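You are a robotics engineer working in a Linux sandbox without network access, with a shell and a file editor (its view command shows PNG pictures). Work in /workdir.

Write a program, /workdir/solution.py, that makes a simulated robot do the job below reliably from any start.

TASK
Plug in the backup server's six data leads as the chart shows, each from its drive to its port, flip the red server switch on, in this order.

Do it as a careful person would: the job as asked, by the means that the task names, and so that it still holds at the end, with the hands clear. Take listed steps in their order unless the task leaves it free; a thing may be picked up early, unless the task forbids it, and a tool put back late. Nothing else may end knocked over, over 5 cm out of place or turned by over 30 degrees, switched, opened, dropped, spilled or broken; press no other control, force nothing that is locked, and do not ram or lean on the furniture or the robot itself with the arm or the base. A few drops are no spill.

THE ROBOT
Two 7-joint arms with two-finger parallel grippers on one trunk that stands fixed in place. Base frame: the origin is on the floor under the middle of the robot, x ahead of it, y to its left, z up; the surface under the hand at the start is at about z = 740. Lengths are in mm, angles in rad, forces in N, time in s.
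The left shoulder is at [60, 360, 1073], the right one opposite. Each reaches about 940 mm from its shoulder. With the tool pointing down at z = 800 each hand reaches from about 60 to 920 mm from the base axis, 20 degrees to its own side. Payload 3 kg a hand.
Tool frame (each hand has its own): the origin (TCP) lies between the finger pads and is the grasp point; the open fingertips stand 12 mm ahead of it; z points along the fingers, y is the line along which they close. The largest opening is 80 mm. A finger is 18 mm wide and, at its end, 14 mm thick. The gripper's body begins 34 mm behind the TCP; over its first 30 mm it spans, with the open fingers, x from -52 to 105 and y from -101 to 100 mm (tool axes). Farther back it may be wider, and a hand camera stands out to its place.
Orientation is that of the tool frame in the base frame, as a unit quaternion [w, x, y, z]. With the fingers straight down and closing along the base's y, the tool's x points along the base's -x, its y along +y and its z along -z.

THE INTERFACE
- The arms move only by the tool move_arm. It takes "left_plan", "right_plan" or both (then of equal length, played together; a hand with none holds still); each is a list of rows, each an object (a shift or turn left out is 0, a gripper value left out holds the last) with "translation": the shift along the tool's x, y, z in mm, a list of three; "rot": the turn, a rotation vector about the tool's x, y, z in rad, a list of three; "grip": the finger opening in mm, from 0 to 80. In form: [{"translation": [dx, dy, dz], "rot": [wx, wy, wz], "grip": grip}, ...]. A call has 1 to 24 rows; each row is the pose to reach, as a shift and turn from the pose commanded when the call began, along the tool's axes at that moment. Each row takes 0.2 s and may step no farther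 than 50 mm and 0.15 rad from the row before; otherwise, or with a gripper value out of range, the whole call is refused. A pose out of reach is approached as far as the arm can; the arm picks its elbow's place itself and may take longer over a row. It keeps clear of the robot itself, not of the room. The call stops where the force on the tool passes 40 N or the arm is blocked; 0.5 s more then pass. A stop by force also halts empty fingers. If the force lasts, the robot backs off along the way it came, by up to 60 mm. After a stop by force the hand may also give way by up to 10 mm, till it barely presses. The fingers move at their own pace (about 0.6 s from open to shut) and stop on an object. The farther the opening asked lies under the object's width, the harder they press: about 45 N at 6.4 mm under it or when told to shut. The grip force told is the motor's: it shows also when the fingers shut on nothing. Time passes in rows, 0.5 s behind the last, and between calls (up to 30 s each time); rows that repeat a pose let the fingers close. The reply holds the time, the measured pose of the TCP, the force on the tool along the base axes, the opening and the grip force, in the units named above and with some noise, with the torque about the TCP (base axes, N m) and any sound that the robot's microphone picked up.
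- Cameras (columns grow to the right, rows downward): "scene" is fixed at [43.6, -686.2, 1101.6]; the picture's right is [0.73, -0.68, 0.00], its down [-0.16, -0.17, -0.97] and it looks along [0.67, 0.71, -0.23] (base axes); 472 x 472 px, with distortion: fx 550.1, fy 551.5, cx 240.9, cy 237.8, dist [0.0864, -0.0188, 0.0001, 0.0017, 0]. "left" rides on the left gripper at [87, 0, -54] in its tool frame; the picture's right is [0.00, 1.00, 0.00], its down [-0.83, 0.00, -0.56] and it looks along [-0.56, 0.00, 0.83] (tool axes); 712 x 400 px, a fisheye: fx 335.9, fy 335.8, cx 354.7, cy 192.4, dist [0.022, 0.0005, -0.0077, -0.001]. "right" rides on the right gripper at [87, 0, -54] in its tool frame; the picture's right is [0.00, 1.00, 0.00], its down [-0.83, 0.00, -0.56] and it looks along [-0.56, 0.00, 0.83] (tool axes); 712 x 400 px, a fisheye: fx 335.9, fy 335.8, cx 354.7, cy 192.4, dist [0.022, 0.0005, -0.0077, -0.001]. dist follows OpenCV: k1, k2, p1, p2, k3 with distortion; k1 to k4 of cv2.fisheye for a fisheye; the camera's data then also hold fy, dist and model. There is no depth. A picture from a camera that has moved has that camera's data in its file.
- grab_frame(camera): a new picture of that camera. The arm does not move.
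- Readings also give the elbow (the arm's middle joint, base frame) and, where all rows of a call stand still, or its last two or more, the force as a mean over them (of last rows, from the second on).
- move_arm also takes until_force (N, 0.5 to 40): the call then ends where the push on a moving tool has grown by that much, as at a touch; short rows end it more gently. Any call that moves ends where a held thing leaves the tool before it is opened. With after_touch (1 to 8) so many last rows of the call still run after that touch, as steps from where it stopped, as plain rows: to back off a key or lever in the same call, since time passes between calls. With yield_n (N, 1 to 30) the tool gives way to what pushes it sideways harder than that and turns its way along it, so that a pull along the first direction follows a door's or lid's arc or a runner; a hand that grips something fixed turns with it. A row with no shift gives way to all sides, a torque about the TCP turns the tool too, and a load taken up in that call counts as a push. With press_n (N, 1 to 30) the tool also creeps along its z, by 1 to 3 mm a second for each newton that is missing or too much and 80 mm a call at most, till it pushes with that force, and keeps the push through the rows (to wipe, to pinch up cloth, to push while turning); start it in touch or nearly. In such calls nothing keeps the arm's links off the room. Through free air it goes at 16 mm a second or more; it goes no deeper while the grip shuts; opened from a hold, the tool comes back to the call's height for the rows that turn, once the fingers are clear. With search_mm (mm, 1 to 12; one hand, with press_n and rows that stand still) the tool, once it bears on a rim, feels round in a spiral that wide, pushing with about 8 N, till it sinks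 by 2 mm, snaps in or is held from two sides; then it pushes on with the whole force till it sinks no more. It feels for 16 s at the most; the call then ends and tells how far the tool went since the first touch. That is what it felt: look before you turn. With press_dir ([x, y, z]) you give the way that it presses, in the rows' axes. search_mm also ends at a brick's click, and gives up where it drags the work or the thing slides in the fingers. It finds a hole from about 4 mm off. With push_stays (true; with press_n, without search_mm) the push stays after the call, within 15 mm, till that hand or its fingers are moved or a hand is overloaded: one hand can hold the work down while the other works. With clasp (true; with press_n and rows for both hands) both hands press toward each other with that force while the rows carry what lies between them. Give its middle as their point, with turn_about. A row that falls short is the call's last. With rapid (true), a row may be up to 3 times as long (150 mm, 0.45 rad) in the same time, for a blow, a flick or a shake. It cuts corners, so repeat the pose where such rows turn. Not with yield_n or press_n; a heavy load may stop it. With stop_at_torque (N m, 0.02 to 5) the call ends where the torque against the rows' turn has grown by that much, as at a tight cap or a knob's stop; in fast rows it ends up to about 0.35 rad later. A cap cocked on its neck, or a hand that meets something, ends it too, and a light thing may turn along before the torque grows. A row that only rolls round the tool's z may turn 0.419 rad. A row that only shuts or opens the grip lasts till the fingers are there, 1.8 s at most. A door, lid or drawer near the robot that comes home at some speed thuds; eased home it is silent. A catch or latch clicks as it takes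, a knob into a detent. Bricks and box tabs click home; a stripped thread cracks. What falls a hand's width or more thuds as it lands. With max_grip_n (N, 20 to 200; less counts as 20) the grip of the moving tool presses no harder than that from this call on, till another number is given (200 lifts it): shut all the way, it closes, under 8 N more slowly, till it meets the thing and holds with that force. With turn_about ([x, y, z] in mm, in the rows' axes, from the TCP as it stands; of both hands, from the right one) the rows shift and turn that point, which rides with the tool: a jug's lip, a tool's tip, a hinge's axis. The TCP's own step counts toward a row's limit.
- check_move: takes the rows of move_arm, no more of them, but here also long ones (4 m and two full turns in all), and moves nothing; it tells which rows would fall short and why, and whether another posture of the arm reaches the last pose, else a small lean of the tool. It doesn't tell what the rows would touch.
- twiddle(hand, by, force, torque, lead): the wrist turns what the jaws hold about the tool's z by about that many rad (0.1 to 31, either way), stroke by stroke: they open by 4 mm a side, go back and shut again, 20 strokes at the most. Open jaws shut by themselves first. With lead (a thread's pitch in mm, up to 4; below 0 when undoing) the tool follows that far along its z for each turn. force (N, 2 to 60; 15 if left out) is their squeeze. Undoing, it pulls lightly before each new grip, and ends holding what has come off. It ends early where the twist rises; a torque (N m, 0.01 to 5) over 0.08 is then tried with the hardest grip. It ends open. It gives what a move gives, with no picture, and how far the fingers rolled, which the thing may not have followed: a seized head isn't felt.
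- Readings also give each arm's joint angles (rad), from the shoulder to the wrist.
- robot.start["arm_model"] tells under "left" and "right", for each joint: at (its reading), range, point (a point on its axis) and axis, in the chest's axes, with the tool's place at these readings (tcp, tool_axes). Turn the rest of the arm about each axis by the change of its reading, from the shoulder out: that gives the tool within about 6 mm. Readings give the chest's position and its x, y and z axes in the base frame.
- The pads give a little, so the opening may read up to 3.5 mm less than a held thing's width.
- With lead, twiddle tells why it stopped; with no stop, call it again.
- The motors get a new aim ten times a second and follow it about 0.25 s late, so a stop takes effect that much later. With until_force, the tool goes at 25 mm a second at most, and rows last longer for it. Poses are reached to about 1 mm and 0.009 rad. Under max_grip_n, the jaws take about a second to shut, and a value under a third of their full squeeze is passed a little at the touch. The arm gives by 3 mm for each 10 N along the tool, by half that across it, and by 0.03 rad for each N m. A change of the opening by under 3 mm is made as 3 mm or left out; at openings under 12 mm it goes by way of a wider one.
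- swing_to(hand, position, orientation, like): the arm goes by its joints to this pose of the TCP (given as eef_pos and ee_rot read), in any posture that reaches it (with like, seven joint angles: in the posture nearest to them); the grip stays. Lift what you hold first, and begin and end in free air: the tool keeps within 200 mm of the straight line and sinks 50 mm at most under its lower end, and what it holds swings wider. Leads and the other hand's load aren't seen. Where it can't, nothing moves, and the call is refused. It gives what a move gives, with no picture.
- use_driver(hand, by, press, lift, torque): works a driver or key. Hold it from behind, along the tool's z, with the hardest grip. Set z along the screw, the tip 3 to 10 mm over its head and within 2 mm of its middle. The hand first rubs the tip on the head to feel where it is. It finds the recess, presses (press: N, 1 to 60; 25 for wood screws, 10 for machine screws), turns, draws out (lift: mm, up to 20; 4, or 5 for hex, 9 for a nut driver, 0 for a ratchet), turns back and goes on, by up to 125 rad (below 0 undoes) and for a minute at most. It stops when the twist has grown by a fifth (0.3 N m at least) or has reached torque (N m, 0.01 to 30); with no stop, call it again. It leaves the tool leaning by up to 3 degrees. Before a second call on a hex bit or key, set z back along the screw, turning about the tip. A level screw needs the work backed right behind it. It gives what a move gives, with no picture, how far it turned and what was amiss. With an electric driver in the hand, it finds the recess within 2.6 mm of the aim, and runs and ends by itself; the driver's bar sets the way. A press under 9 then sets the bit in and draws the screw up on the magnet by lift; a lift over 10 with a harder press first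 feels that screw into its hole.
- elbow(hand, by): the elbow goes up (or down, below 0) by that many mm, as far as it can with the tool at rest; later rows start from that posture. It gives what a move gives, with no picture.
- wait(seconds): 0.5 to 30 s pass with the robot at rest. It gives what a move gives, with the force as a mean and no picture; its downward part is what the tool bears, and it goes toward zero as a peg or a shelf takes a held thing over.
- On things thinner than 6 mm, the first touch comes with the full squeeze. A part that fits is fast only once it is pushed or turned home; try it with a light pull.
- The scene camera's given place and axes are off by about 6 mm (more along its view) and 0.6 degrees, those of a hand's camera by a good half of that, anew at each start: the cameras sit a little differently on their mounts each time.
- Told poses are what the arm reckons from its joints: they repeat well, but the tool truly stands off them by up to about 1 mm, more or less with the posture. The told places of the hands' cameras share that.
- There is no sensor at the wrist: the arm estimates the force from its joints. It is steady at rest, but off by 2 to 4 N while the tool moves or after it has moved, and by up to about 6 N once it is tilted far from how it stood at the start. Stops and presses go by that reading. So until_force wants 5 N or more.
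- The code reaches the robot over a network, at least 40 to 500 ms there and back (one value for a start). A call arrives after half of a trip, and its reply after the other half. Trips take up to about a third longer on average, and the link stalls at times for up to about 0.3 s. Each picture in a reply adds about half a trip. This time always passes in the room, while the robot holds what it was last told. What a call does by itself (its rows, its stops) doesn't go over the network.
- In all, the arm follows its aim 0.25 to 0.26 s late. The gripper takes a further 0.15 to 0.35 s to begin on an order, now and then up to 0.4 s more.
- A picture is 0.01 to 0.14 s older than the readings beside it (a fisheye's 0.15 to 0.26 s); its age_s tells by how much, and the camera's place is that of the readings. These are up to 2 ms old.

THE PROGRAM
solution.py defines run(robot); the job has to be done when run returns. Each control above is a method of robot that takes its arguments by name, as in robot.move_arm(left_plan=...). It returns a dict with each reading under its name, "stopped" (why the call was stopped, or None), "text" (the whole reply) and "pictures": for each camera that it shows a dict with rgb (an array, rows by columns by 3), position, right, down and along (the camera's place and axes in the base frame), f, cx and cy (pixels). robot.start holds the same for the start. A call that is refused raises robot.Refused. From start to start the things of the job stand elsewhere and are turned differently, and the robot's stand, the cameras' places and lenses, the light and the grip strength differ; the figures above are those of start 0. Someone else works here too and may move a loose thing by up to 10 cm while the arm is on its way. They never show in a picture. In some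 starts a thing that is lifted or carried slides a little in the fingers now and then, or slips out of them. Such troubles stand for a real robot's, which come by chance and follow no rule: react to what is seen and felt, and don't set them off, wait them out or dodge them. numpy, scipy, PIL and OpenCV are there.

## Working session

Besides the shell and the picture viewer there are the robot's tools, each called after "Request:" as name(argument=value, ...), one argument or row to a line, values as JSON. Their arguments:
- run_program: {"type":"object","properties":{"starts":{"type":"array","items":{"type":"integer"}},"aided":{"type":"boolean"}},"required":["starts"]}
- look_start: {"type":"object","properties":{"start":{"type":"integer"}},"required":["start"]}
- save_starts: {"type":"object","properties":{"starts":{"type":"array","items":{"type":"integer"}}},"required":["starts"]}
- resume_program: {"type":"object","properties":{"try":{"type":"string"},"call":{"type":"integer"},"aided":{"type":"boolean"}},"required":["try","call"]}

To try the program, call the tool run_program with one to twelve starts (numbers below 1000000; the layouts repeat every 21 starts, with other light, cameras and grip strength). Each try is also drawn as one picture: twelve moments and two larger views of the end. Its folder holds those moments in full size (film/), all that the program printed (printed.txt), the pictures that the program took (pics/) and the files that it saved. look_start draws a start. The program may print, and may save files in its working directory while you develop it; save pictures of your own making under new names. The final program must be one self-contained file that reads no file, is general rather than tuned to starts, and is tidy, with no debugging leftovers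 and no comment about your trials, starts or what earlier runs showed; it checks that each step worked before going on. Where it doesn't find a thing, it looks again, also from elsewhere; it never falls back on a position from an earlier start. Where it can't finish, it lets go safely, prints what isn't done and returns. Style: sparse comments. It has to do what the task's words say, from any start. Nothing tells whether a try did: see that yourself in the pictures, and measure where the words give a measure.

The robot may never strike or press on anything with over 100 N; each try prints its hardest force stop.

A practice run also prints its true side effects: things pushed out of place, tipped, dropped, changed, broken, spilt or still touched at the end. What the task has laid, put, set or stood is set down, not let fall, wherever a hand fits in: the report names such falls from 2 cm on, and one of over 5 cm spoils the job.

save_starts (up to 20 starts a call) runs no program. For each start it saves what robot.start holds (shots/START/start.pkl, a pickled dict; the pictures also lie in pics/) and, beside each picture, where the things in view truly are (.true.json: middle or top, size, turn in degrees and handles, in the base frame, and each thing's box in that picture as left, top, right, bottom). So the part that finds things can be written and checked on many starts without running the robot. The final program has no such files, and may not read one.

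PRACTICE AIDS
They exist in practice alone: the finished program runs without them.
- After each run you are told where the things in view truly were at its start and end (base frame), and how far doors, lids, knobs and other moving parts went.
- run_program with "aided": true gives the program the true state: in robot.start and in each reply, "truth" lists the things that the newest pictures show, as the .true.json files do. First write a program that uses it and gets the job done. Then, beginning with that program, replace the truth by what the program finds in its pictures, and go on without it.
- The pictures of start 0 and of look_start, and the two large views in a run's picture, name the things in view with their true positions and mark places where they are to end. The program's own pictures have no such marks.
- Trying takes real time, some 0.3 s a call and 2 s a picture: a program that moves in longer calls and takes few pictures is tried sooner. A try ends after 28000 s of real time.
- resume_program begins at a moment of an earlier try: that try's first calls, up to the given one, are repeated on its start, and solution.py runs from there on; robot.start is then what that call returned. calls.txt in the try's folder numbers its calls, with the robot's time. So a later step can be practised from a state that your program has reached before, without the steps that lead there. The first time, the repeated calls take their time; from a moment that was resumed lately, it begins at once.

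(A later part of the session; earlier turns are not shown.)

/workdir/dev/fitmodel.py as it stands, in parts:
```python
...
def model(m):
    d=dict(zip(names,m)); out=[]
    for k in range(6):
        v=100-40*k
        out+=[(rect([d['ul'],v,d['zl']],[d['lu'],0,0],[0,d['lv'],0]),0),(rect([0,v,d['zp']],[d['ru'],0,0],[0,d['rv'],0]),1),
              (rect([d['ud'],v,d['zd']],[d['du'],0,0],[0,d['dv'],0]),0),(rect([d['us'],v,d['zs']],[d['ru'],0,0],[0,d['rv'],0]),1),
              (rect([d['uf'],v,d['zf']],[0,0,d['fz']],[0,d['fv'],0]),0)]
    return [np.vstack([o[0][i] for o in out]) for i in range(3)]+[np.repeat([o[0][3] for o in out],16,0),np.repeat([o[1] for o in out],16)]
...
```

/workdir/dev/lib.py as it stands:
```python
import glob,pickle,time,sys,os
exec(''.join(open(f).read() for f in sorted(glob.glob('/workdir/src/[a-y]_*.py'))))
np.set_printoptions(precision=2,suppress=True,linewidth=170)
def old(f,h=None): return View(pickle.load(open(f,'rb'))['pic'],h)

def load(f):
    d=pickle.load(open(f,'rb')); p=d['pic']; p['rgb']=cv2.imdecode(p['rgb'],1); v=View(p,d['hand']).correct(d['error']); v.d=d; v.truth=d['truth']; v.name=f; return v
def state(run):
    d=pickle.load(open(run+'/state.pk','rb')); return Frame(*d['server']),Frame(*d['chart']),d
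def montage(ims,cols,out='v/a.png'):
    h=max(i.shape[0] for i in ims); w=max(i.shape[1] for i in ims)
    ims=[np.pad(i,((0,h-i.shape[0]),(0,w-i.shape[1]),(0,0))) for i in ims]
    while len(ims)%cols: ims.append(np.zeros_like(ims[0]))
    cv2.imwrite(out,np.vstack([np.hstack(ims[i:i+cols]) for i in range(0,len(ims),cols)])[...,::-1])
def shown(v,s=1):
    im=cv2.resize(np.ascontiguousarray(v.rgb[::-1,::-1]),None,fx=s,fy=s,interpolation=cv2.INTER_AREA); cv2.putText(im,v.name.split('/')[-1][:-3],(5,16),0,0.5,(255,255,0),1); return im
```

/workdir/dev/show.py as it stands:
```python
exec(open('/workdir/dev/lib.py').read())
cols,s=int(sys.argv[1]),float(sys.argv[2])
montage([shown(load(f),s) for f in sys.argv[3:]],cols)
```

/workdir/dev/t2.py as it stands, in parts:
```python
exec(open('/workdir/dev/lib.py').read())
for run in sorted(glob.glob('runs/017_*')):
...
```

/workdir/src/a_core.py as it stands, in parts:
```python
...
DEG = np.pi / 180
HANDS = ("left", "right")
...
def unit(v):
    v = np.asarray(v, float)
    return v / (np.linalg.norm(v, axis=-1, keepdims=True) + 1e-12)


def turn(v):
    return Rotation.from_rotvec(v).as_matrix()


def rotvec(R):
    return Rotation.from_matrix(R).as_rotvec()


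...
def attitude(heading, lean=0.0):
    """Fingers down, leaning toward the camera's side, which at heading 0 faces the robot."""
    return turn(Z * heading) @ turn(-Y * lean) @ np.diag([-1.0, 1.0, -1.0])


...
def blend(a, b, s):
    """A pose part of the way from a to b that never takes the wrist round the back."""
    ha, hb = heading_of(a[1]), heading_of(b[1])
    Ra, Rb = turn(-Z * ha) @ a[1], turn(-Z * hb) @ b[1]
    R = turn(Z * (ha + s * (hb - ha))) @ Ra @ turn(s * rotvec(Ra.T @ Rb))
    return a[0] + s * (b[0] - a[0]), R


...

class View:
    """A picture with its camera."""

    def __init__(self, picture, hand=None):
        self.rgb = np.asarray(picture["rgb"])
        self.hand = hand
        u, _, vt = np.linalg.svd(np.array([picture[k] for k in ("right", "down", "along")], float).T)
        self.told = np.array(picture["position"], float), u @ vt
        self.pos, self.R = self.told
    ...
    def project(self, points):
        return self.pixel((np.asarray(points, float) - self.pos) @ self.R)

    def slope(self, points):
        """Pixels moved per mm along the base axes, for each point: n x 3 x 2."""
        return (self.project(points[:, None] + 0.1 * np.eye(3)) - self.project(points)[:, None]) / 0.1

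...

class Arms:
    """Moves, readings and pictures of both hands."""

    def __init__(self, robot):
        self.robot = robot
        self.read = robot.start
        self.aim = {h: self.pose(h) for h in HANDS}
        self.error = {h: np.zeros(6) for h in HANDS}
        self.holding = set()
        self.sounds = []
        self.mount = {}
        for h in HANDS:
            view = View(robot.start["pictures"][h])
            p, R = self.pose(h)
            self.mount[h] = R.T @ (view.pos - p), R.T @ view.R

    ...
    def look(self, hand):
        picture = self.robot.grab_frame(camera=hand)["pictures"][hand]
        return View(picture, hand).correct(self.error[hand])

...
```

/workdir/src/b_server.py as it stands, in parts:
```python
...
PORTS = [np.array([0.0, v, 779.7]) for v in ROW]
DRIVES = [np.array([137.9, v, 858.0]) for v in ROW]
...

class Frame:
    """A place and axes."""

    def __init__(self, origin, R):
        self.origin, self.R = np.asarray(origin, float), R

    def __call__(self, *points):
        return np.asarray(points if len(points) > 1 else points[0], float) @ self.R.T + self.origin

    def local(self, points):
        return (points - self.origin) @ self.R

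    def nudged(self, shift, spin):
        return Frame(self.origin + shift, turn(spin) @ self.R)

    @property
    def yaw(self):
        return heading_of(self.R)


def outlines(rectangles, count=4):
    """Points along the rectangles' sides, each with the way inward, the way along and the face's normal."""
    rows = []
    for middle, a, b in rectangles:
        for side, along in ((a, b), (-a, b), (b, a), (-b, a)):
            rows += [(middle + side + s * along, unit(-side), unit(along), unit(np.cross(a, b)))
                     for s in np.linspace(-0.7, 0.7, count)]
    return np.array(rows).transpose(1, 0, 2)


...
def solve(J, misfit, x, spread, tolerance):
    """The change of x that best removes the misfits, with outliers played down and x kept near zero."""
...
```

Request:
run_program(
  starts=[5,12],
  aided=true,
)

```text
start 5: the program ran to its end; ended at 108 s after 70 calls; force stops 0; side effects: nas white lead a is still touched; nas white lead is still touched; picture: runs/020_start5/film.png
truly, at the start (base frame, mm): red data lead middle [542.0, 169.0, 743.0]; red plug middle [435.0, 154.0, 746.0], turned -73.0 degrees; red plug middle [449.0, 108.0, 746.0], turned -73.0 degrees; yellow data lead middle [535.0, -308.0, 743.0]; yellow plug middle [434.0, -275.0, 746.0], turned -53.0 degrees; yellow plug middle [463.0, -314.0, 746.0], turned -53.0 degrees; green data lead middle [598.0, 365.0, 743.0]; green plug middle [516.0, 437.0, 746.0], turned -119.0 degrees; green plug middle [493.0, 395.0, 746.0], turned -119.0 degrees; blue data lead middle [686.0, -485.0, 743.0]; blue plug middle [576.0, -485.0, 746.0], turned -77.0 degrees; blue plug middle [587.0, -532.0, 746.0], turned -77.0 degrees; white data lead middle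 [578.0, 243.0, 743.0]; white plug middle [474.0, 209.0, 746.0], turned -59.0 degrees; white plug middle [498.0, 168.0, 746.0], turned -59.0 degrees; purple data lead middle [675.0, -284.0, 743.0]
truly, at the end (base frame, mm): red data lead middle [480.0, 225.0, 743.0]; red plug middle [424.0, 148.0, 746.0], turned -19.0 degrees; red plug middle [446.0, 111.0, 746.0], turned -28.0 degrees; yellow data lead middle [535.0, -308.0, 743.0]; yellow plug middle [434.0, -275.0, 746.0], turned -53.0 degrees; yellow plug middle [463.0, -314.0, 746.0], turned -53.0 degrees; green data lead middle [598.0, 365.0, 743.0]; green plug middle [516.0, 437.0, 746.0], turned -119.0 degrees; green plug middle [493.0, 395.0, 746.0], turned -119.0 degrees; blue data lead middle [686.0, -485.0, 743.0]; blue plug middle [576.0, -485.0, 746.0], turned -77.0 degrees; blue plug middle [587.0, -532.0, 746.0], turned -77.0 degrees; white data lead middle [403.0, -38.0, 1107.0]; white plug middle [401.0, -6.0, 935.0], turned 180.0 degrees; white plug middle [398.0, -100.0, 1118.0], turned -89.0 degrees; purple data lead middle [675.0, -284.0, 743.0]
server [621.8 -66.5  -0.1] -1.7 chart [236.3 -43.8 849.8] 0.1 [('r', 0, 1), ('y', 1, 3), ('g', 2, 0), ('b', 3, 5), ('w', 4, 2), ('p', 5, 4)] 42 12
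pre1 [394.0, 0.0, 927.0] -5.0 2 [906.0, 948.0]
around1 [394.0, 1.0, 927.0] -5.0 2 [906.0, 948.0]
width 16.3
held1 [393.0, 1.0, 927.0] -5.0 2 [906.0, 948.0]
SETBACK held1 the plug slipped out of the right hand

start 12: the program ran to its end; ended at 135 s after 87 calls; force stops 0; side effects: box tipped; box was pushed out of place; nas white lead b is still touched; picture: runs/020_start12/film.png
truly, at the start (base frame, mm): red data lead middle [678.0, 156.0, 743.0]; red plug middle [594.0, 225.0, 746.0], turned -117.0 degrees; red plug middle [572.0, 183.0, 746.0], turned -117.0 degrees; yellow data lead middle [577.0, -340.0, 743.0]; yellow plug middle [464.0, -339.0, 746.0], turned -57.0 degrees; yellow plug middle [490.0, -379.0, 746.0], turned -57.0 degrees; green data lead middle [516.0, 353.0, 743.0]; green plug middle [431.0, 421.0, 746.0], turned -112.0 degrees; green plug middle [409.0, 378.0, 746.0], turned -116.0 degrees; blue data lead middle [508.0, -429.0, 743.0]; blue plug middle [398.0, -438.0, 746.0], turned -73.0 degrees; blue plug middle [413.0, -484.0, 746.0], turned -73.0 degrees; white data lead middle [563.0, 332.0, 744.0]; white plug middle [455.0, 317.0, 746.0], turned -69.0 degrees; white plug middle [471.0, 271.0, 746.0], turned -71.0 degrees; purple data lead middle [681.0, -300.0, 743.0]
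truly, at the end (base frame, mm): red data lead middle [678.0, 156.0, 743.0]; red plug middle [594.0, 225.0, 746.0], turned -117.0 degrees; red plug middle [572.0, 183.0, 746.0], turned -117.0 degrees; yellow data lead middle [577.0, -340.0, 743.0]; yellow plug middle [464.0, -339.0, 746.0], turned -57.0 degrees; yellow plug middle [490.0, -379.0, 746.0], turned -57.0 degrees; green data lead middle [516.0, 354.0, 743.0]; green plug middle [431.0, 421.0, 746.0], turned -112.0 degrees; green plug middle [409.0, 378.0, 746.0], turned -116.0 degrees; blue data lead middle [508.0, -429.0, 743.0]; blue plug middle [398.0, -438.0, 746.0], turned -73.0 degrees; blue plug middle [413.0, -484.0, 746.0], turned -73.0 degrees; white data lead middle [418.0, -8.0, 1092.0]; white plug middle [404.0, 4.0, 903.0], turned 168.0 degrees; white plug middle [400.0, -68.0, 1210.0], turned -1.0 degrees; purple data lead middle [681.0, -300.0, 743.0]
server [558.8 -55.7   0.3] -4.6 chart [222.4  90.9 850.8] 1.6 [('r', 0, 1), ('y', 1, 3), ('g', 2, 0), ('b', 3, 5), ('w', 4, 2), ('p', 5, 4)] 42 12
pre1 [395.0, -2.0, 927.0] -6.0 3 [906.0, 948.0]
around1 [395.0, -2.0, 927.0] -6.0 2 [906.0, 948.0]
width 16.1
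held1 [394.0, -2.0, 927.0] -6.0 2 [906.0, 947.0]
swap [400.0, -7.0, 936.0] -180.0 20 [915.0, 957.0]
free [404.0, 4.0, 903.0] 168.0 13 [882.0, 925.0]
pre2 [404.0, 4.0, 903.0] 168.0 13 [882.0, 925.0]
hang2 85 95 a move ended early: out of reach
hang2 90 0 a move ended early: stopped in row 6 (left hand): the arm was blocked (upper arm on something outside); the commanded pose is now the measured one
hang2 120 0 a move ended early: stopped in row 2 (left hand): the arm was blocked (upper arm on something outside); the commanded pose is now the measured one
hang2 115 95 a move ended early: out of reach
SETBACK hang2 a move ended early: stopped in row 3 (left hand): the arm was blocked; the commanded pose is now the measured one
```

```bash
cd /workdir; cut -c1-200 runs/020_start5/log.txt
```

```text
   3.3 survey swing l p[ 471  350 1070] hd-0 ln8 w80.1 F[ 2 -1 -1] el[  36  361 1399] q[ 0.  -0.3 -0.   2.4  0.   1.2  0. ] 
   5.4 survey swing r p[ 471 -349 1070] hd0 ln8 w80.1 F[-2  0  0] el[  36 -359 1399] q[ 0.  -0.3  0.   2.4  0.   1.2  0. ] 
   9.1 survey move_ l p[693  82 925] hd-84 ln24 w80.1 F[ 2  0 -4] el[ 287  313 1303] q[ 0.1  0.5  0.3  1.8  0.4  0.7 -1.4] 
  12.7 survey move_ l p[709 -17 947] hd-12 ln1 w80.1 F[ 0 -3  1] el[ 291  205 1245] q[ 0.6  0.8 -0.2  1.3  0.1  1.1  0.3] 
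  15.8 survey move_ l p[571 -36 861] hd-9 ln33 w80.1 F[ 2 -1 -2] el[ 175  148 1293] q[ 1.3  0.6 -0.6  2.2 -0.2 -0.   0.9] 
  17.7 survey move_ l p[548 -51 936] hd-7 ln19 w80.1 F[ 2 -1 -2] el[ 170  210 1342] q[ 1.1  0.4 -0.4  2.1 -0.1  0.5  0.7] 
  20.1 survey move_ l p[ 608    7 1051] hd-1 ln50 w80.1 F[ 0 -1 -2] el[ 121  219 1361] q[ 1.7  0.3 -1.2  2.2 -0.9  0.2  1.5] 
  24.1 survey swing l p[ 470  350 1070] hd0 ln8 w80.1 F[ 2 -2 -1] el[  36  360 1399] q[ 0.  -0.3  0.   2.4  0.   1.2  0. ] 
  28.2 survey move_ r p[ 682 -216  927] hd79 ln24 w80.1 F[0 1 2] el[ 258 -343 1332] q[ 0.   0.4  0.1  2.   0.5  0.7 -1.6] 
  31.7 survey move_ r p[ 703 -112  949] hd8 ln1 w80.1 F[0 1 0] el[ 270 -252 1299] q[ 0.6  0.6 -0.2  1.6  0.1  1.   0.1] 
  34.1 survey move_ r p[568 -90 863] hd6 ln32 w80.1 F[0 1 0] el[ 182 -188 1322] q[ 1.2  0.5 -0.7  2.4 -0.1 -0.2  0.7] 
  36.1 survey move_ r p[546 -74 938] hd4 ln19 w80.1 F[1 1 0] el[ 149 -260 1371] q[ 1.3  0.2 -0.7  2.4 -0.1  0.3  0.6] 
  38.6 survey move_ r p[ 603 -136 1052] hd-2 ln49 w80.1 F[0 1 1] el[ 137 -349 1390] q[ 1.6 -0.1 -1.2  2.3 -1.5  0.3  1.8] 
  42.4 survey swing r p[ 470 -350 1070] hd0 ln8 w80.1 F[ 1  0 -1] el[  34 -360 1399] q[ 0.  -0.3  0.   2.4  0.   1.2  0. ] 
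  46.4 park move_ l p[475 210 834] hd31 ln0 w36.3 F[ 1 -1  0] el[ 194  325 1369] q[ 0.1  0.2  0.2  2.6 -0.1  0.4  1. ] 
  48.5 hover move_ l p[476 210 753] hd31 ln0 w36.3 F[ 3 -2  1] el[ 262  308 1324] q[ 0.2  0.4  0.1  2.5 -0.2  0.2  1. ] 
  50.3 hover move_ l p[476 210 754] hd31 ln0 w16.1 F[ 3 -2  1] el[ 262  307 1324] q[ 0.2  0.4  0.1  2.5 -0.2  0.2  1. ] 
  55.3 bg1 move_ r p[363 -66 977] hd60 ln59 w80.1 F[0 4 2] el[ -27 -315 1384] q[ 0.1 -0.5  0.7  2.8  2.4  0.6 -2.4] 
  57.7 bg1 move_ r p[ 364  -53 1021] hd55 ln29 w80.1 F[1 2 1] el[ -54 -327 1377] q[ 0.2 -0.5  0.7  2.8  1.   0.4 -0.9] 
  60.1 bg1 move_ r p[ 396  -64 1021] hd85 ln29 w80.1 F[-1  2  0] el[   8 -337 1395] q[ 0.2 -0.4  0.4  2.7  0.9  0.7 -1.5] 
  62.4 bg1 move_ r p[401 -76 977] hd90 ln59 w80.1 F[1 4 1] el[  73 -343 1399] q[ 0.3 -0.2  0.1  2.7  1.6  0.9 -2.4] 
  64.8 bg1 move_ r p[439 -66 977] hd120 ln59 w80.1 F[-1  4  0] el[ 168 -325 1379] q[ 0.3  0.1  0.1  2.3  1.1  1.3 -2.4] 
  67.0 bg1 move_ r p[ 428  -58 1020] hd115 ln29 w80.1 F[ 0  2 -1] el[  82 -334 1398] q[ 0.3 -0.2  0.2  2.4  0.7  0.9 -1.9] 
  69.0 bg1 move_ r p[ 399 -120  929] hd90 ln46 w80.1 F[-1  3  0] el[  86 -342 1398] q[ 0.4 -0.2  0.1  2.7  1.4  0.7 -2.3] 
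  73.1 bg1 move_ l p[ 401  202 1251] hd31 ln0 w16.1 F[0 0 0] el[ -43  365 1383] q[ 0.2 -0.6  0.2  2.2  0.1  1.6  0.9] 
  77.3 bg1 move_ l p[ 400   65 1280] hd-90 ln0 w16.1 F[1 0 0] el[  39  367 1399] q[ 0.6 -0.3  0.1  1.9  0.   1.6 -0.9] 
  81.0 bg1 wait 
  83.5 hang1 move_ r p[363 -66 978] hd60 ln59 w80.1 F[0 3 1] el[  15 -354 1396] q[ 0.5 -0.4  0.3  2.8  2.5  0.5 -2.6] 
  86.1 hang1 move_ r p[ 364  -53 1021] hd55 ln29 w80.1 F[-1  1  0] el[ -23 -361 1389] q[ 0.4 -0.5  0.4  2.8  0.7  0.3 -0.7] 
  88.5 hang1 move_ r p[ 396  -64 1021] hd85 ln29 w80.1 F[0 2 2] el[  29 -369 1398] q[ 0.6 -0.3  0.1  2.7  0.8  0.6 -1.4] 
  90.9 hang1 move_ r p[401 -76 978] hd90 ln59 w80.1 F[0 4 2] el[  83 -364 1399] q[ 0.7 -0.2 -0.2  2.7  1.6  0.8 -2.4] 
  93.2 hang1 move_ r p[439 -65 977] hd120 ln59 w80.1 F[-1  3  0] el[ 164 -314 1379] q[ 0.6  0.1 -0.3  2.3  1.1  1.3 -2.4] 
  95.7 hang1 move_ r p[ 428  -58 1020] hd115 ln29 w80.1 F[0 2 0] el[  92 -349 1398] q[ 0.7 -0.2 -0.1  2.4  0.6  0.9 -1.8] 
  97.7 hang1 move_ r p[ 400 -120  930] hd90 ln46 w80.1 F[0 3 1] el[  94 -359 1398] q[ 0.7 -0.2 -0.3  2.7  1.4  0.7 -2.3] 
  99.7 pre1 move_ r p[389 -49 936] hd85 ln46 w49.9 F[ 0  3 -1] el[  99 -334 1396] q[ 0.8 -0.1 -0.1  2.7  1.6  0.5 -2.3] 
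 101.6 pre1 move_ r p[393  -4 937] hd85 ln46 w49.9 F[0 3 1] el[ 113 -308 1391] q[ 0.9 -0.  -0.1  2.6  1.7  0.5 -2.2] 
 103.7 around1 move_ r p[393  -4 937] hd85 ln46 w16.3 F[0 3 1] el[ 113 -308 1391] q[ 0.9 -0.  -0.1  2.6  1.7  0.5 -2.2] 
 108.0 held1 move_ l p[400   0 939] hd-90 ln70 w16.1 F[ 0  1 -2] el[ 139  295 1383] q[ 1.2  0.1 -0.6  2.6  1.9  1.  -2.6] 
 108.0 held1 move_ r p[ 399  -65 1219] hd90 ln0 w2.2 F[0 0 0] el[  24 -364 1398] q[ 0.5 -0.4  0.2  2.1  0.1  1.4 -0.9] 
```

```bash
cd /workdir; tail -n 16 runs/020_start12/log.txt | cut -c1-260; python3 dev/show.py 4 0.7 runs/020_start12/*hang1.pk runs/020_start12/*{top1,around1,swap,free,top2}.pk runs/020_start12/*hang2.pk runs/020_start5/*{hover,picked,held1}.pk
```

```text
 100.9 pre1 move_ r p[389 -52 937] hd84 ln46 w49.9 F[ 0  1 -1] el[  98 -335 1396] q[ 0.8 -0.1 -0.1  2.7  1.7  0.5 -2.3] 
 102.9 pre1 move_ r p[394  -7 936] hd84 ln46 w49.9 F[ 2  0 -2] el[ 113 -309 1391] q[ 0.9 -0.  -0.1  2.6  1.7  0.5 -2.3] 
 105.1 around1 move_ r p[394  -7 936] hd84 ln46 w16.1 F[ 2  0 -2] el[ 113 -309 1391] q[ 0.9 -0.  -0.1  2.6  1.7  0.5 -2.3] 
 109.6 held1 move_ l p[400   0 940] hd-90 ln70 w16.1 F[-2  0  1] el[ 140  299 1383] q[ 1.   0.1 -0.4  2.6  1.9  1.  -2.6] 
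 109.6 held1 move_ r p[ 400  -65 1221] hd90 ln0 w16.1 F[ 0  1 -1] el[  24 -365 1398] q[ 0.5 -0.4  0.2  2.1  0.1  1.4 -0.9] 
 111.8 swap move_ l p[400   0 940] hd-90 ln70 w60.3 F[-1  0  1] el[ 140  299 1384] q[ 1.   0.1 -0.4  2.6  1.9  1.  -2.6] 
 113.6 swap wait 
 115.6 free move_ l p[400 120 931] hd-90 ln46 w60.3 F[ 0 -1  1] el[  98  368 1397] q[ 0.9 -0.2 -0.4  2.7  1.4  0.6 -2.3] 
 118.4 free wait 
 121.4 hang2 move_ l p[362  65 978] hd-60 ln59 w60.3 F[-1  0  0] el[  58  393 1398] q[ 1.  -0.3 -0.2  2.8  2.5  0.4 -2.8] 
 124.1 hang2 move_ l p[ 364   52 1020] hd-55 ln29 w60.3 F[-1  0  0] el[ 179  398 1375] q[ 2.2 -0.4 -1.1  2.4  2.4 -0.6 -2.5] 
 126.3 hang2 move_ l p[ 385   61 1018] hd-77 ln29 w60.3 F[-2 -1  0] el[ 201  406 1364] q[ 2.2 -0.4 -1.4  2.2  2.9 -0.6 -3.6] left hand out of reach, approached as far as the arm can: row 4 (row 4: joint 5, 6 at its end (1 is at the shoulder); short by 10.0 mm 
 129.4 hang2 move_ l p[398  61 984] hd-90 ln56 w60.3 F[1 0 0] el[ 286  549 1214] q[ 2.2 -1.1 -1.4  2.4  2.4 -0.4 -3.6] the left upper arm leant on something, up to 76 N | hardest press of base, trunk or arm so far: 72 N | stops so far: 1 | stopped in row 6 (le
 131.5 hang2 move_ l p[403  47 983] hd-95 ln57 w60.3 F[ 0 -1  0] el[ 313  541 1174] q[ 2.3 -1.3 -1.4  2.3  2.3 -0.5 -3.6] left hand out of reach, approached as far as the arm can: row 1 (row 1: joint 6, 7 at its end (1 is at the shoulder); short by 4.0 mm and 
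 132.5 hang2 move_ l p[404  47 986] hd-96 ln55 w60.3 F[-2  0  0] el[ 316  535 1175] q[ 2.3 -1.3 -1.4  2.3  2.3 -0.6 -3.6] left hand out of reach, approached as far as the arm can: row 1 (row 1: joint 6, 7 at its end (1 is at the shoulder); short by 7.0 mm and 
 134.7 hang2 move_ l p[401  72 958] hd-93 ln50 w60.3 F[1 1 0] el[ 302  542 1196] q[ 2.2 -1.2 -1.5  2.3  2.2 -0.5 -3.6] the left upper arm leant on something, up to 33 N | hardest press of base, trunk or arm so far: 72 N | stops so far: 3 | stopped in row 3 (le
```

View /workdir/v/a.png

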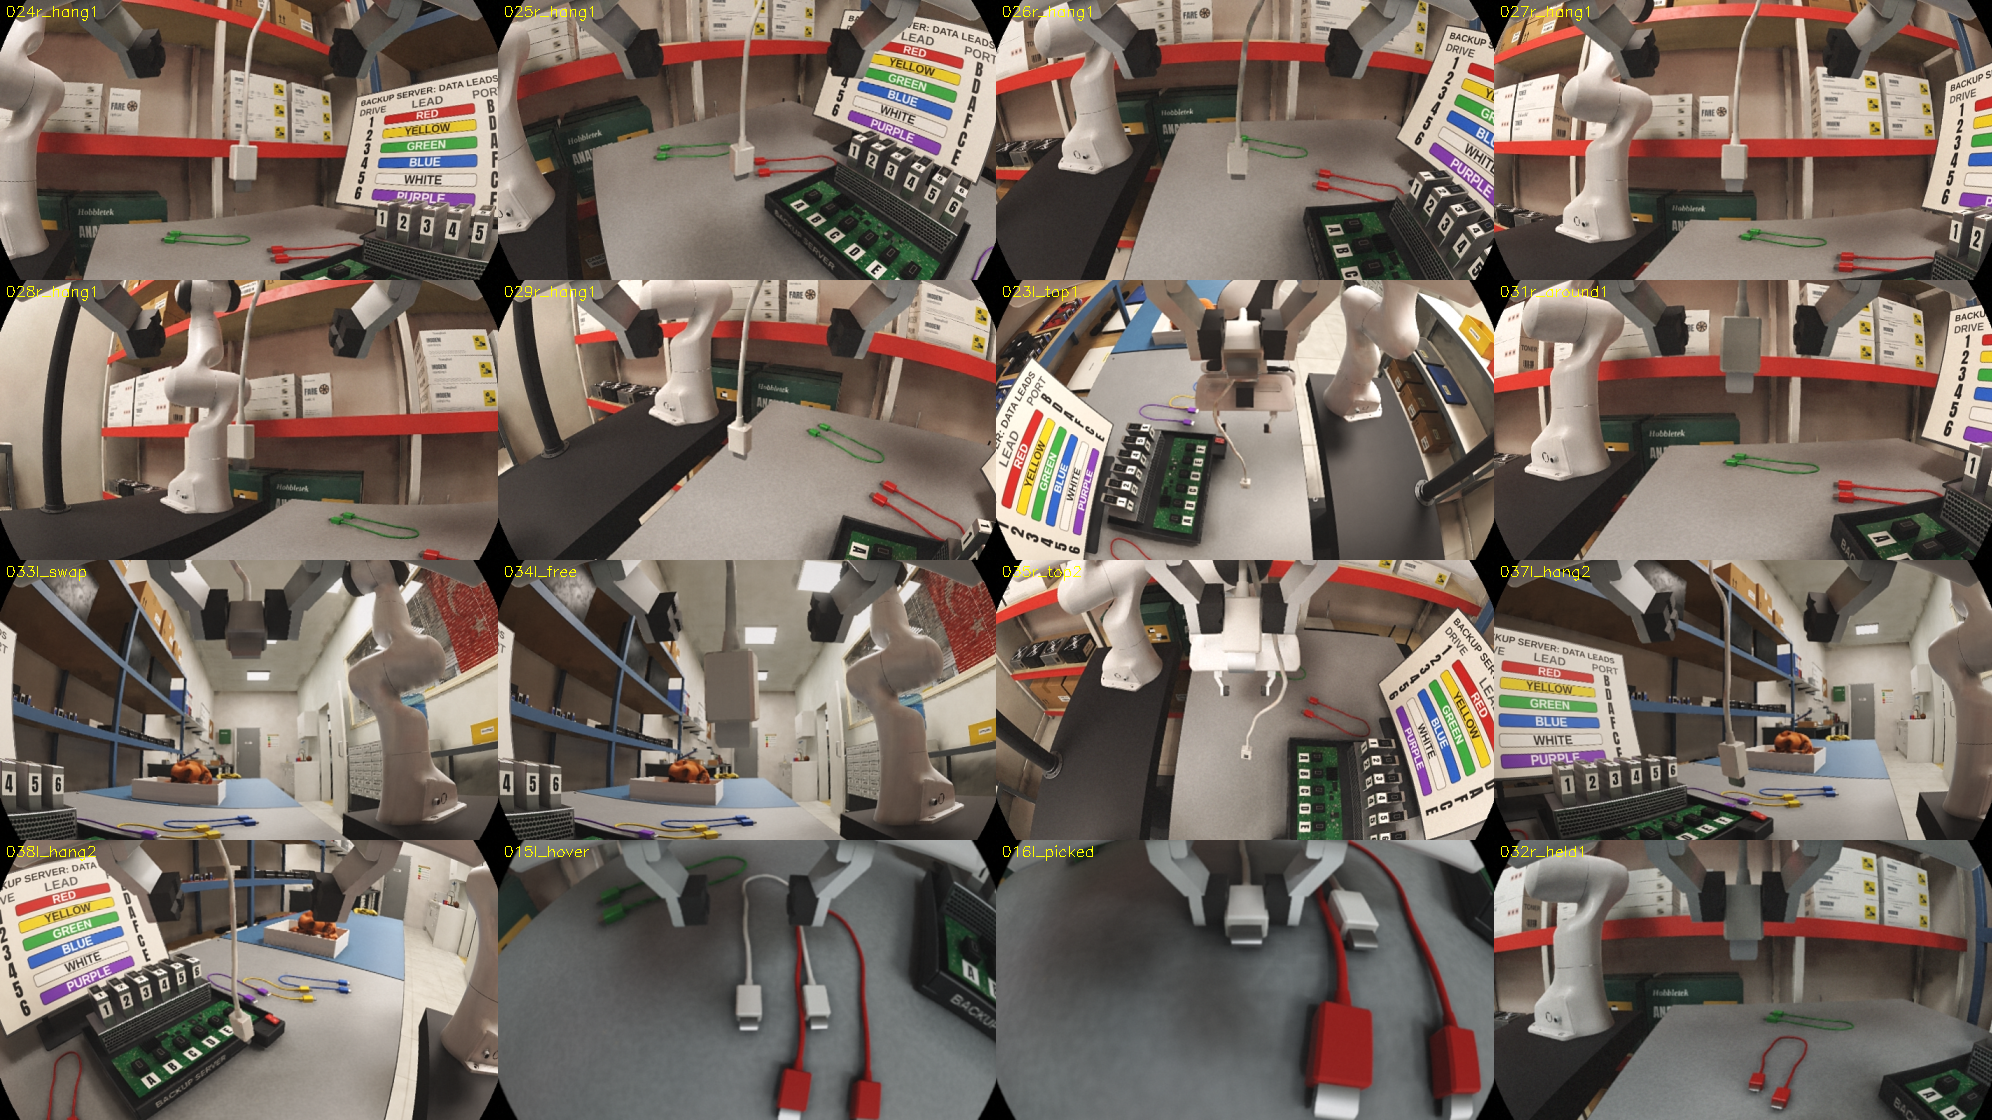

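```bash
cd /workdir; python3 - <<'E'
s=open('src/a_core.py').read()
s=s.replace('''    def slope(self, points):''','''    def rays(self, uv):
        """The directions in which a fisheye's pixels look."""
        m, k = (uv - self.c) / self.f, self.k
        t = d = np.linalg.norm(m, axis=-1, keepdims=True) + 1e-9
        for _ in range(4):
            s = t * t
            t = d / (1 + s * (k[0] + s * (k[1] + s * (k[2] + s * k[3]))))
        return np.concatenate([m * np.sin(t) / d, np.cos(t)], -1) @ self.R.T

    def slope(self, points):''')
open('src/a_core.py','w').write(s)
E
cat > dev/t3.py <<'E'
exec(open('/workdir/dev/lib.py').read())
def change(view,empty):
    h,w=view.rgb.shape[:2]
    uv=empty.project(view.pos+500*view.rays(np.stack(np.meshgrid(np.arange(w),np.arange(h)),-1))).astype(np.float32)
    now=cv2.GaussianBlur(view.rgb.astype(np.float32),(0,0),0.8); then=cv2.remap(cv2.GaussianBlur(empty.rgb.astype(np.float32),(0,0),0.8),uv[...,0],uv[...,1],cv2.INTER_LINEAR)
    g=np.median((now+5)/(then+5),(0,1)); then=(then+5)*g-5
    k=np.ones((3,3),np.uint8)
    d=np.maximum(now-cv2.dilate(then,k),cv2.erode(then,k)-now).max(2)
    return d,abs(now-then).max(2),g
ims=[]
for run in ('runs/020_start5','runs/020_start12'):
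    B=[load(f) for f in sorted(glob.glob(run+'/*bg1.pk'))]; H=[load(f) for f in sorted(glob.glob(run+'/*hang1.pk'))]
    r=[[],[],[]]
    for b,h in zip(B,H):
        d,d0,g=change(h,b); print(np.round(h.pos-b.pos,1),np.round(rotvec(b.R.T@h.R)*1e3,1),g)
        cut=lambda im:cv2.resize(np.ascontiguousarray(im[::-1,::-1][150:290,300:410]),None,fx=2,fy=2,interpolation=cv2.INTER_CUBIC)
        gray=lambda d:np.repeat(np.clip(d*10,0,255).astype(np.uint8)[...,None],3,2)
        r[0].append(cut(h.rgb)); r[1].append(cut(gray(d0)))
    ims+=r[0]+r[1]
montage(ims,6)
E
python3 dev/t3.py
```

```text
[-0.3 -0.  -0.3] [-3.3  0.1 -3.1] [1.04 1.04 1.04]
[-0.6 -0.5  0.1] [ 0.6  1.1 -1.1] [1.05 1.05 1.05]
[-1.   0.8  0.3] [-2.5 -3.9  0.7] [1. 1. 1.]
[ 0.8 -0.4  0.9] [ 5.   4.9 -1.2] [0.96 0.96 0.96]
[0.5 0.5 0.5] [ 4.4 -1.7 -3.8] [1. 1. 1.]
[ 0.2  0.1 -0.1] [2.  4.2 4.9] [1.05 1.05 1.05]
[ 1.2 -0.   0.6] [ 1.1  7.  -3.5] [0.98 0.98 0.98]
[-0.5  0.1  0. ] [ 3.8 -4.1  1.6] [1. 1. 1.]
[-0.4  0.1 -0.1] [ 0.4 -2.   3.9] [0.94 0.94 0.93]
[-0.6  0.4 -0.6] [-2.7 -4.9  1.7] [1.01 1.01 1.01]
[0.7 0.3 0.1] [ 0.   2.4 -3.1] [0.96 0.96 0.96]
[0.4 0.2 1.4] [ 5.4  0.9 -4.7] [1.06 1.06 1.06]
```

View /workdir/v/a.png

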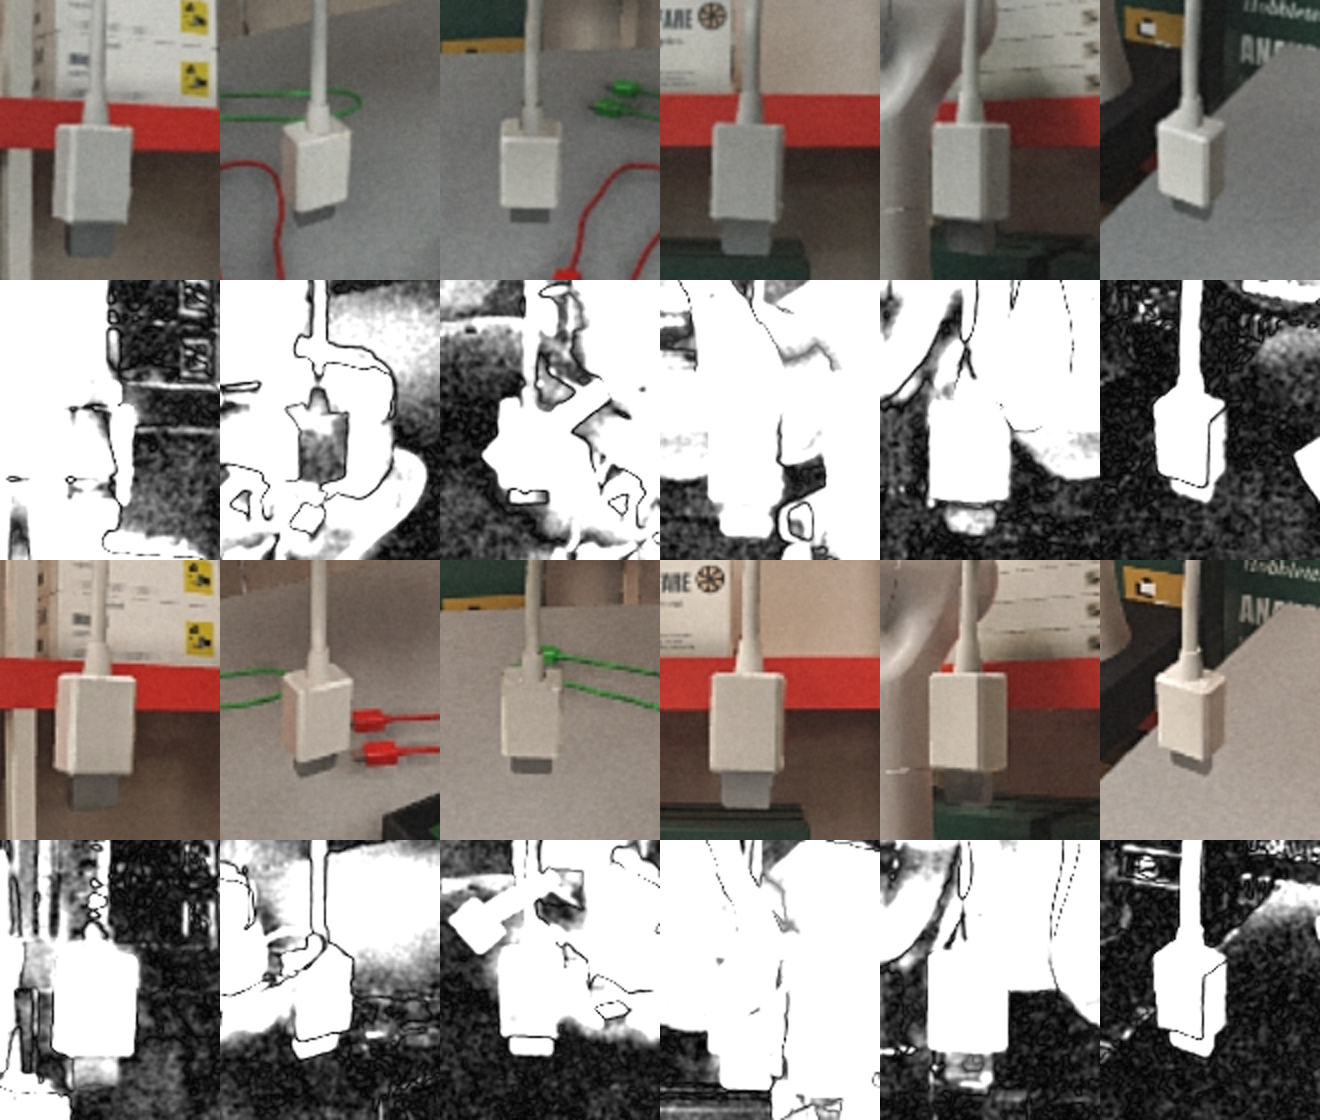

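```bash
cd /workdir; python3 - <<'E'
s=open('src/a_core.py').read()
s=s.replace('''class Arms:
''','''class Chain:
    """An arm's joints."""

    def __init__(self, model, chest):
        self.at, self.range = np.array(model["at"]), np.array(model["range"])
        self.points, self.axes = chest(np.array(model["point"])), unit(model["axis"]) @ chest.R.T
        self.tool = chest(model["tcp"]), chest.R @ np.array(model["tool_axes"]).T

    def forward(self, q):
        R, t, points, axes = np.eye(3), np.zeros(3), [], []
        for point, axis, spin in zip(self.points, self.axes, turn(self.axes * (q - self.at)[:, None])):
            points.append(R @ point + t)
            axes.append(R @ axis)
            R, t = R @ spin, t + R @ (point - spin @ point)
        return (R @ self.tool[0] + t, R @ self.tool[1]), np.array(points), np.array(axes)

    def posture(self, goal):
        """Joint angles for a pose, with the elbow upright as far as the joints allow; None if out of reach."""
        q = np.array([0, -0.3, 0, 2.4, 0, 1.2, 0])
        start = self.forward(q)[0]
        for s in np.r_[np.linspace(0.1, 1, 10), np.ones(15)]:
            (p, R), points, axes = self.forward(q)
            aim = blend(start, goal, s)
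            error = np.r_[aim[0] - p, 300 * rotvec(aim[1] @ R.T)]
            J = np.vstack([np.cross(axes, p - points).T, 300 * axes.T])
            excess = q - np.clip(q, self.range[:, 0] + 0.15, self.range[:, 1] - 0.15)
            pull = 1e4 * (excess != 0)
            pull[2], excess[2] = 30, q[2]
            q = q + np.clip(np.linalg.solve(J.T @ J + np.diag(pull + 50), J.T @ error - pull * excess), -0.4, 0.4)
        return q if np.linalg.norm(error) < 5 else None


class Arms:
''')
b=open('src/b_server.py').read()
i=b.index('class Frame:'); j=b.index('def outlines')
fr=b[i:j]; b=b[:i]+b[j:]
s=s.replace('class View:',fr+'class View:')
s=s.replace('''        self.mount = {}
''','''        chest = Frame(self.read["chest position"], np.array(self.read["chest axes"]).T)
        self.chain = {h: Chain(self.read["arm_model"][h], chest) for h in HANDS}
        self.mount = {}
''')
open('src/a_core.py','w').write(s); open('src/b_server.py','w').write(b)
E
cat > dev/k4.py <<'E'
exec(open('/workdir/dev/lib.py').read())
np.set_printoptions(precision=1,suppress=True,linewidth=200)
class R_: start=pickle.load(open('shots/0/start.pkl','rb'))
arms=Arms(R_); C=arms.chain
if __name__=='__main__':
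  t=time.time()
  for y in (0,-60):
   for ln in (25,46,65):
    print('air y',y,'lean',ln,*[(lambda q:'none' if q is None else f'{hd}:{q[4]:.1f},{q[5]:.1f},{q[6]:.1f}')(C['left'].posture((np.array([400,y,950.]),attitude(-hd*DEG,ln*DEG)))) for hd in (60,75,90,105,120,135,150)],sep='  ')
  print(time.time()-t)
  S=np.load('dev/servers.npy')
  def f(q): return ' ---- ' if q is None else f'{q[2]:+.1f}{q[5]:+.1f}'[:9]
  for i,(x,y,yaw) in enumerate(S[:,:3]):
    s=Frame([x,y,0],turn(Z*yaw*(DEG if abs(S[:,2]).max()>1 else 1)))
    row=f'{i:2d} {x:.0f} {y:4.0f} {s.yaw/DEG:3.0f}'
    for h in HANDS:
        row+=' |'+h[0]+'P '+' '.join(f(C[h].posture((s(PORTS[k]+[-4,0,22]),attitude(s.yaw,46*DEG)))) for k in (0,2,5))
    for h in HANDS:
        row+=' |'+h[0]+'D '+' '.join(f(C[h].posture((s(DRIVES[k]+[-4,0,22]),attitude(s.yaw,46*DEG)))) for k in (0,5))
    print(row)
E
python3 dev/k4.py
```

```text
air y  0  lean  25  60:0.5,0.1,-0.7  75:0.8,0.3,-1.2  90:0.8,0.4,-1.4  105:0.7,0.6,-1.7  120:0.7,0.7,-1.9  135:0.6,0.9,-2.1  150:0.5,1.0,-2.2
air y  0  lean  46  60:-0.3,-0.5,-0.1  75:1.9,0.3,-2.2  90:1.5,0.6,-2.2  105:1.3,0.8,-2.2  120:1.1,1.0,-2.3  135:0.9,1.1,-2.4  150:0.7,1.3,-2.4
air y  0  lean  65  none  none  90:1.3,-0.2,-2.6  105:1.5,1.1,-2.5  120:1.3,1.2,-2.5  135:1.1,1.4,-2.5  150:0.9,1.6,-2.5
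air y  -60  lean  25  60:0.4,0.1,-0.5  75:0.7,0.3,-1.0  90:0.7,0.4,-1.3  105:0.7,0.6,-1.6  120:0.7,0.7,-1.8  135:0.6,0.9,-2.0  150:0.5,1.0,-2.2
air y  -60  lean  46  60:-0.3,-0.5,0.0  75:1.9,0.3,-2.2  90:1.6,0.5,-2.1  105:1.3,0.7,-2.2  120:1.1,0.9,-2.2  135:0.9,1.1,-2.3  150:0.8,1.3,-2.4
air y  -60  lean  65  none  none  90:1.2,-0.5,-2.6  105:1.6,1.0,-2.5  120:1.4,1.2,-2.5  135:1.1,1.4,-2.5  150:0.9,1.5,-2.5
0.33732175827026367
 0 638   38  -0 |lP -0.7-0.5 +1.1+1.0 -0.8+0.0 |rP -0.3+0.4 -0.8+0.0 +1.1+1.0 |lD -0.2+0.1 -0.0+0.4 |rD -0.0+0.5 -0.0+0.2
 1 622   22   6 |lP +1.2+1.2 +1.2+1.3 -0.7+0.2 |rP -0.7+0.1 +1.0+1.0 -0.6-0.5 |lD +0.1+0.3 -0.0+0.5 |rD -0.0+0.4 -0.1+0.1
 2 614  -72  -0 |lP +1.1+1.1 +1.1+1.2 -0.2+0.4 |rP +1.1+1.2 +1.1+1.1  ----  |lD -0.0+0.3 -0.0+0.6 |rD -0.0+0.4 -0.6-0.3
 3 620  -88  -2 |lP +1.1+1.0 +1.0+1.1 -0.0+0.5 |rP +1.1+1.2 +1.1+1.1  ----  |lD -0.0+0.3 -0.0+0.6 |rD -0.0+0.4 -0.6-0.3
 4 584  -88 -12 |lP -0.6-0.4 +1.0+0.9 -0.6+0.1 |rP -0.9+0.1 +1.3+1.5 +1.2+1.4 |lD -0.0+0.2 -0.0+0.4 |rD -0.0+0.5 +1.0+0.8
 5 618  -64  -2 |lP +1.1+1.0 +1.1+1.1 -0.3+0.4 |rP +1.1+1.2 +1.1+1.1  ----  |lD -0.0+0.3 -0.0+0.5 |rD -0.0+0.4 -0.7-0.3
 6 568 -102   6 |lP +1.3+1.5 -0.8+0.1 -0.3+0.6 |rP +1.2+1.2  ----   ----  |lD -0.3+0.3 -0.0+0.7 |rD -0.0+0.3 -0.2-0.4
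 7 616  -54   2 |lP +1.2+1.2 +1.1+1.2 -0.3+0.4 |rP +1.1+1.1 +1.1+1.1  ----  |lD -0.0+0.3 -0.0+0.6 |rD -0.0+0.4 -0.6-0.3
 8 488   62   4 |lP +1.2+1.5 +1.3+1.6 -1.0-0.1 |rP -0.8+0.1 -1.0-0.1 +1.2+1.4 |lD +1.2+0.9 -0.7+0.2 |rD -0.0+0.5 +1.0+0.8
 9 658  -84 -14 |lP -0.4-0.4 -0.7-0.3 -0.0+0.3 |rP -0.6+0.3 +1.2+1.3 +1.2+1.2 |lD -0.1+0.1 -0.0+0.5 |rD -0.0+0.5 -0.5+0.1
10 620  -92   4 |lP +1.2+1.3 -0.7+0.1 +0.0+0.6 |rP +1.1+1.0 -0.7-0.4  ----  |lD -0.0+0.4 -0.0+0.7 |rD -0.0+0.3 -0.3-0.3
11 512   -8  -4 |lP  ----  +1.2+1.4 -1.0-0.0 |rP -0.9+0.1 +1.3+1.6 +1.3+1.5 |lD +0.9+0.6 -0.0+0.4 |rD +0.0+0.5 +1.1+0.9
12 558  -54  -4 |lP +1.2+1.2 +1.2+1.2 -0.7+0.1 |rP -0.9-0.0 +1.3+1.4  ----  |lD +0.3+0.4 -0.0+0.5 |rD -0.0+0.4 +0.9+0.6
13 668  -72  -2 |lP +0.9+0.9 -0.7+0.0 -0.0+0.5 |rP -0.7+0.0 +1.0+1.0 -0.6-0.5 |lD -0.0+0.3  ----  |rD -0.0+0.4 -0.6-0.2
14 670 -108  10 |lP -0.8+0.1 -0.4+0.4 -0.0+0.8 |rP +0.9+0.7 -0.5-0.5  ----  |lD -0.0+0.5  ----  |rD -0.1+0.2 -0.1-0.2
15 598 -120  -2 |lP +1.1+1.1 -0.8+0.0 +0.0+0.6 |rP +1.2+1.2 +1.2+1.1  ----  |lD -0.0+0.3 -0.0+0.7 |rD -0.0+0.3 -0.4-0.4
16 556  -78   4 |lP +1.3+1.5 -0.9-0.0 -0.5+0.4 |rP +1.2+1.3 +1.2+1.2  ----  |lD -0.6+0.1 -0.0+0.6 |rD -0.0+0.3 -0.3-0.4
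17 618  -58   6 |lP +1.2+1.3 -0.8+0.0 -0.2+0.5 |rP +1.0+1.0 +1.0+0.9  ----  |lD -0.0+0.4 -0.0+0.7 |rD -0.0+0.3 -0.4-0.3
18 578  -66   2 |lP +1.2+1.3 -0.9-0.1 -0.5+0.4 |rP +1.2+1.2 +1.2+1.2  ----  |lD -0.0+0.3 -0.0+0.6 |rD -0.0+0.4 -0.5-0.3
19 628  -68  -6 |lP +1.0+0.9 +0.9+0.9 -0.3+0.3 |rP -0.8+0.0 +1.2+1.2 -0.8-0.5 |lD -0.0+0.2 -0.0+0.5 |rD -0.0+0.4 -0.8-0.2
```

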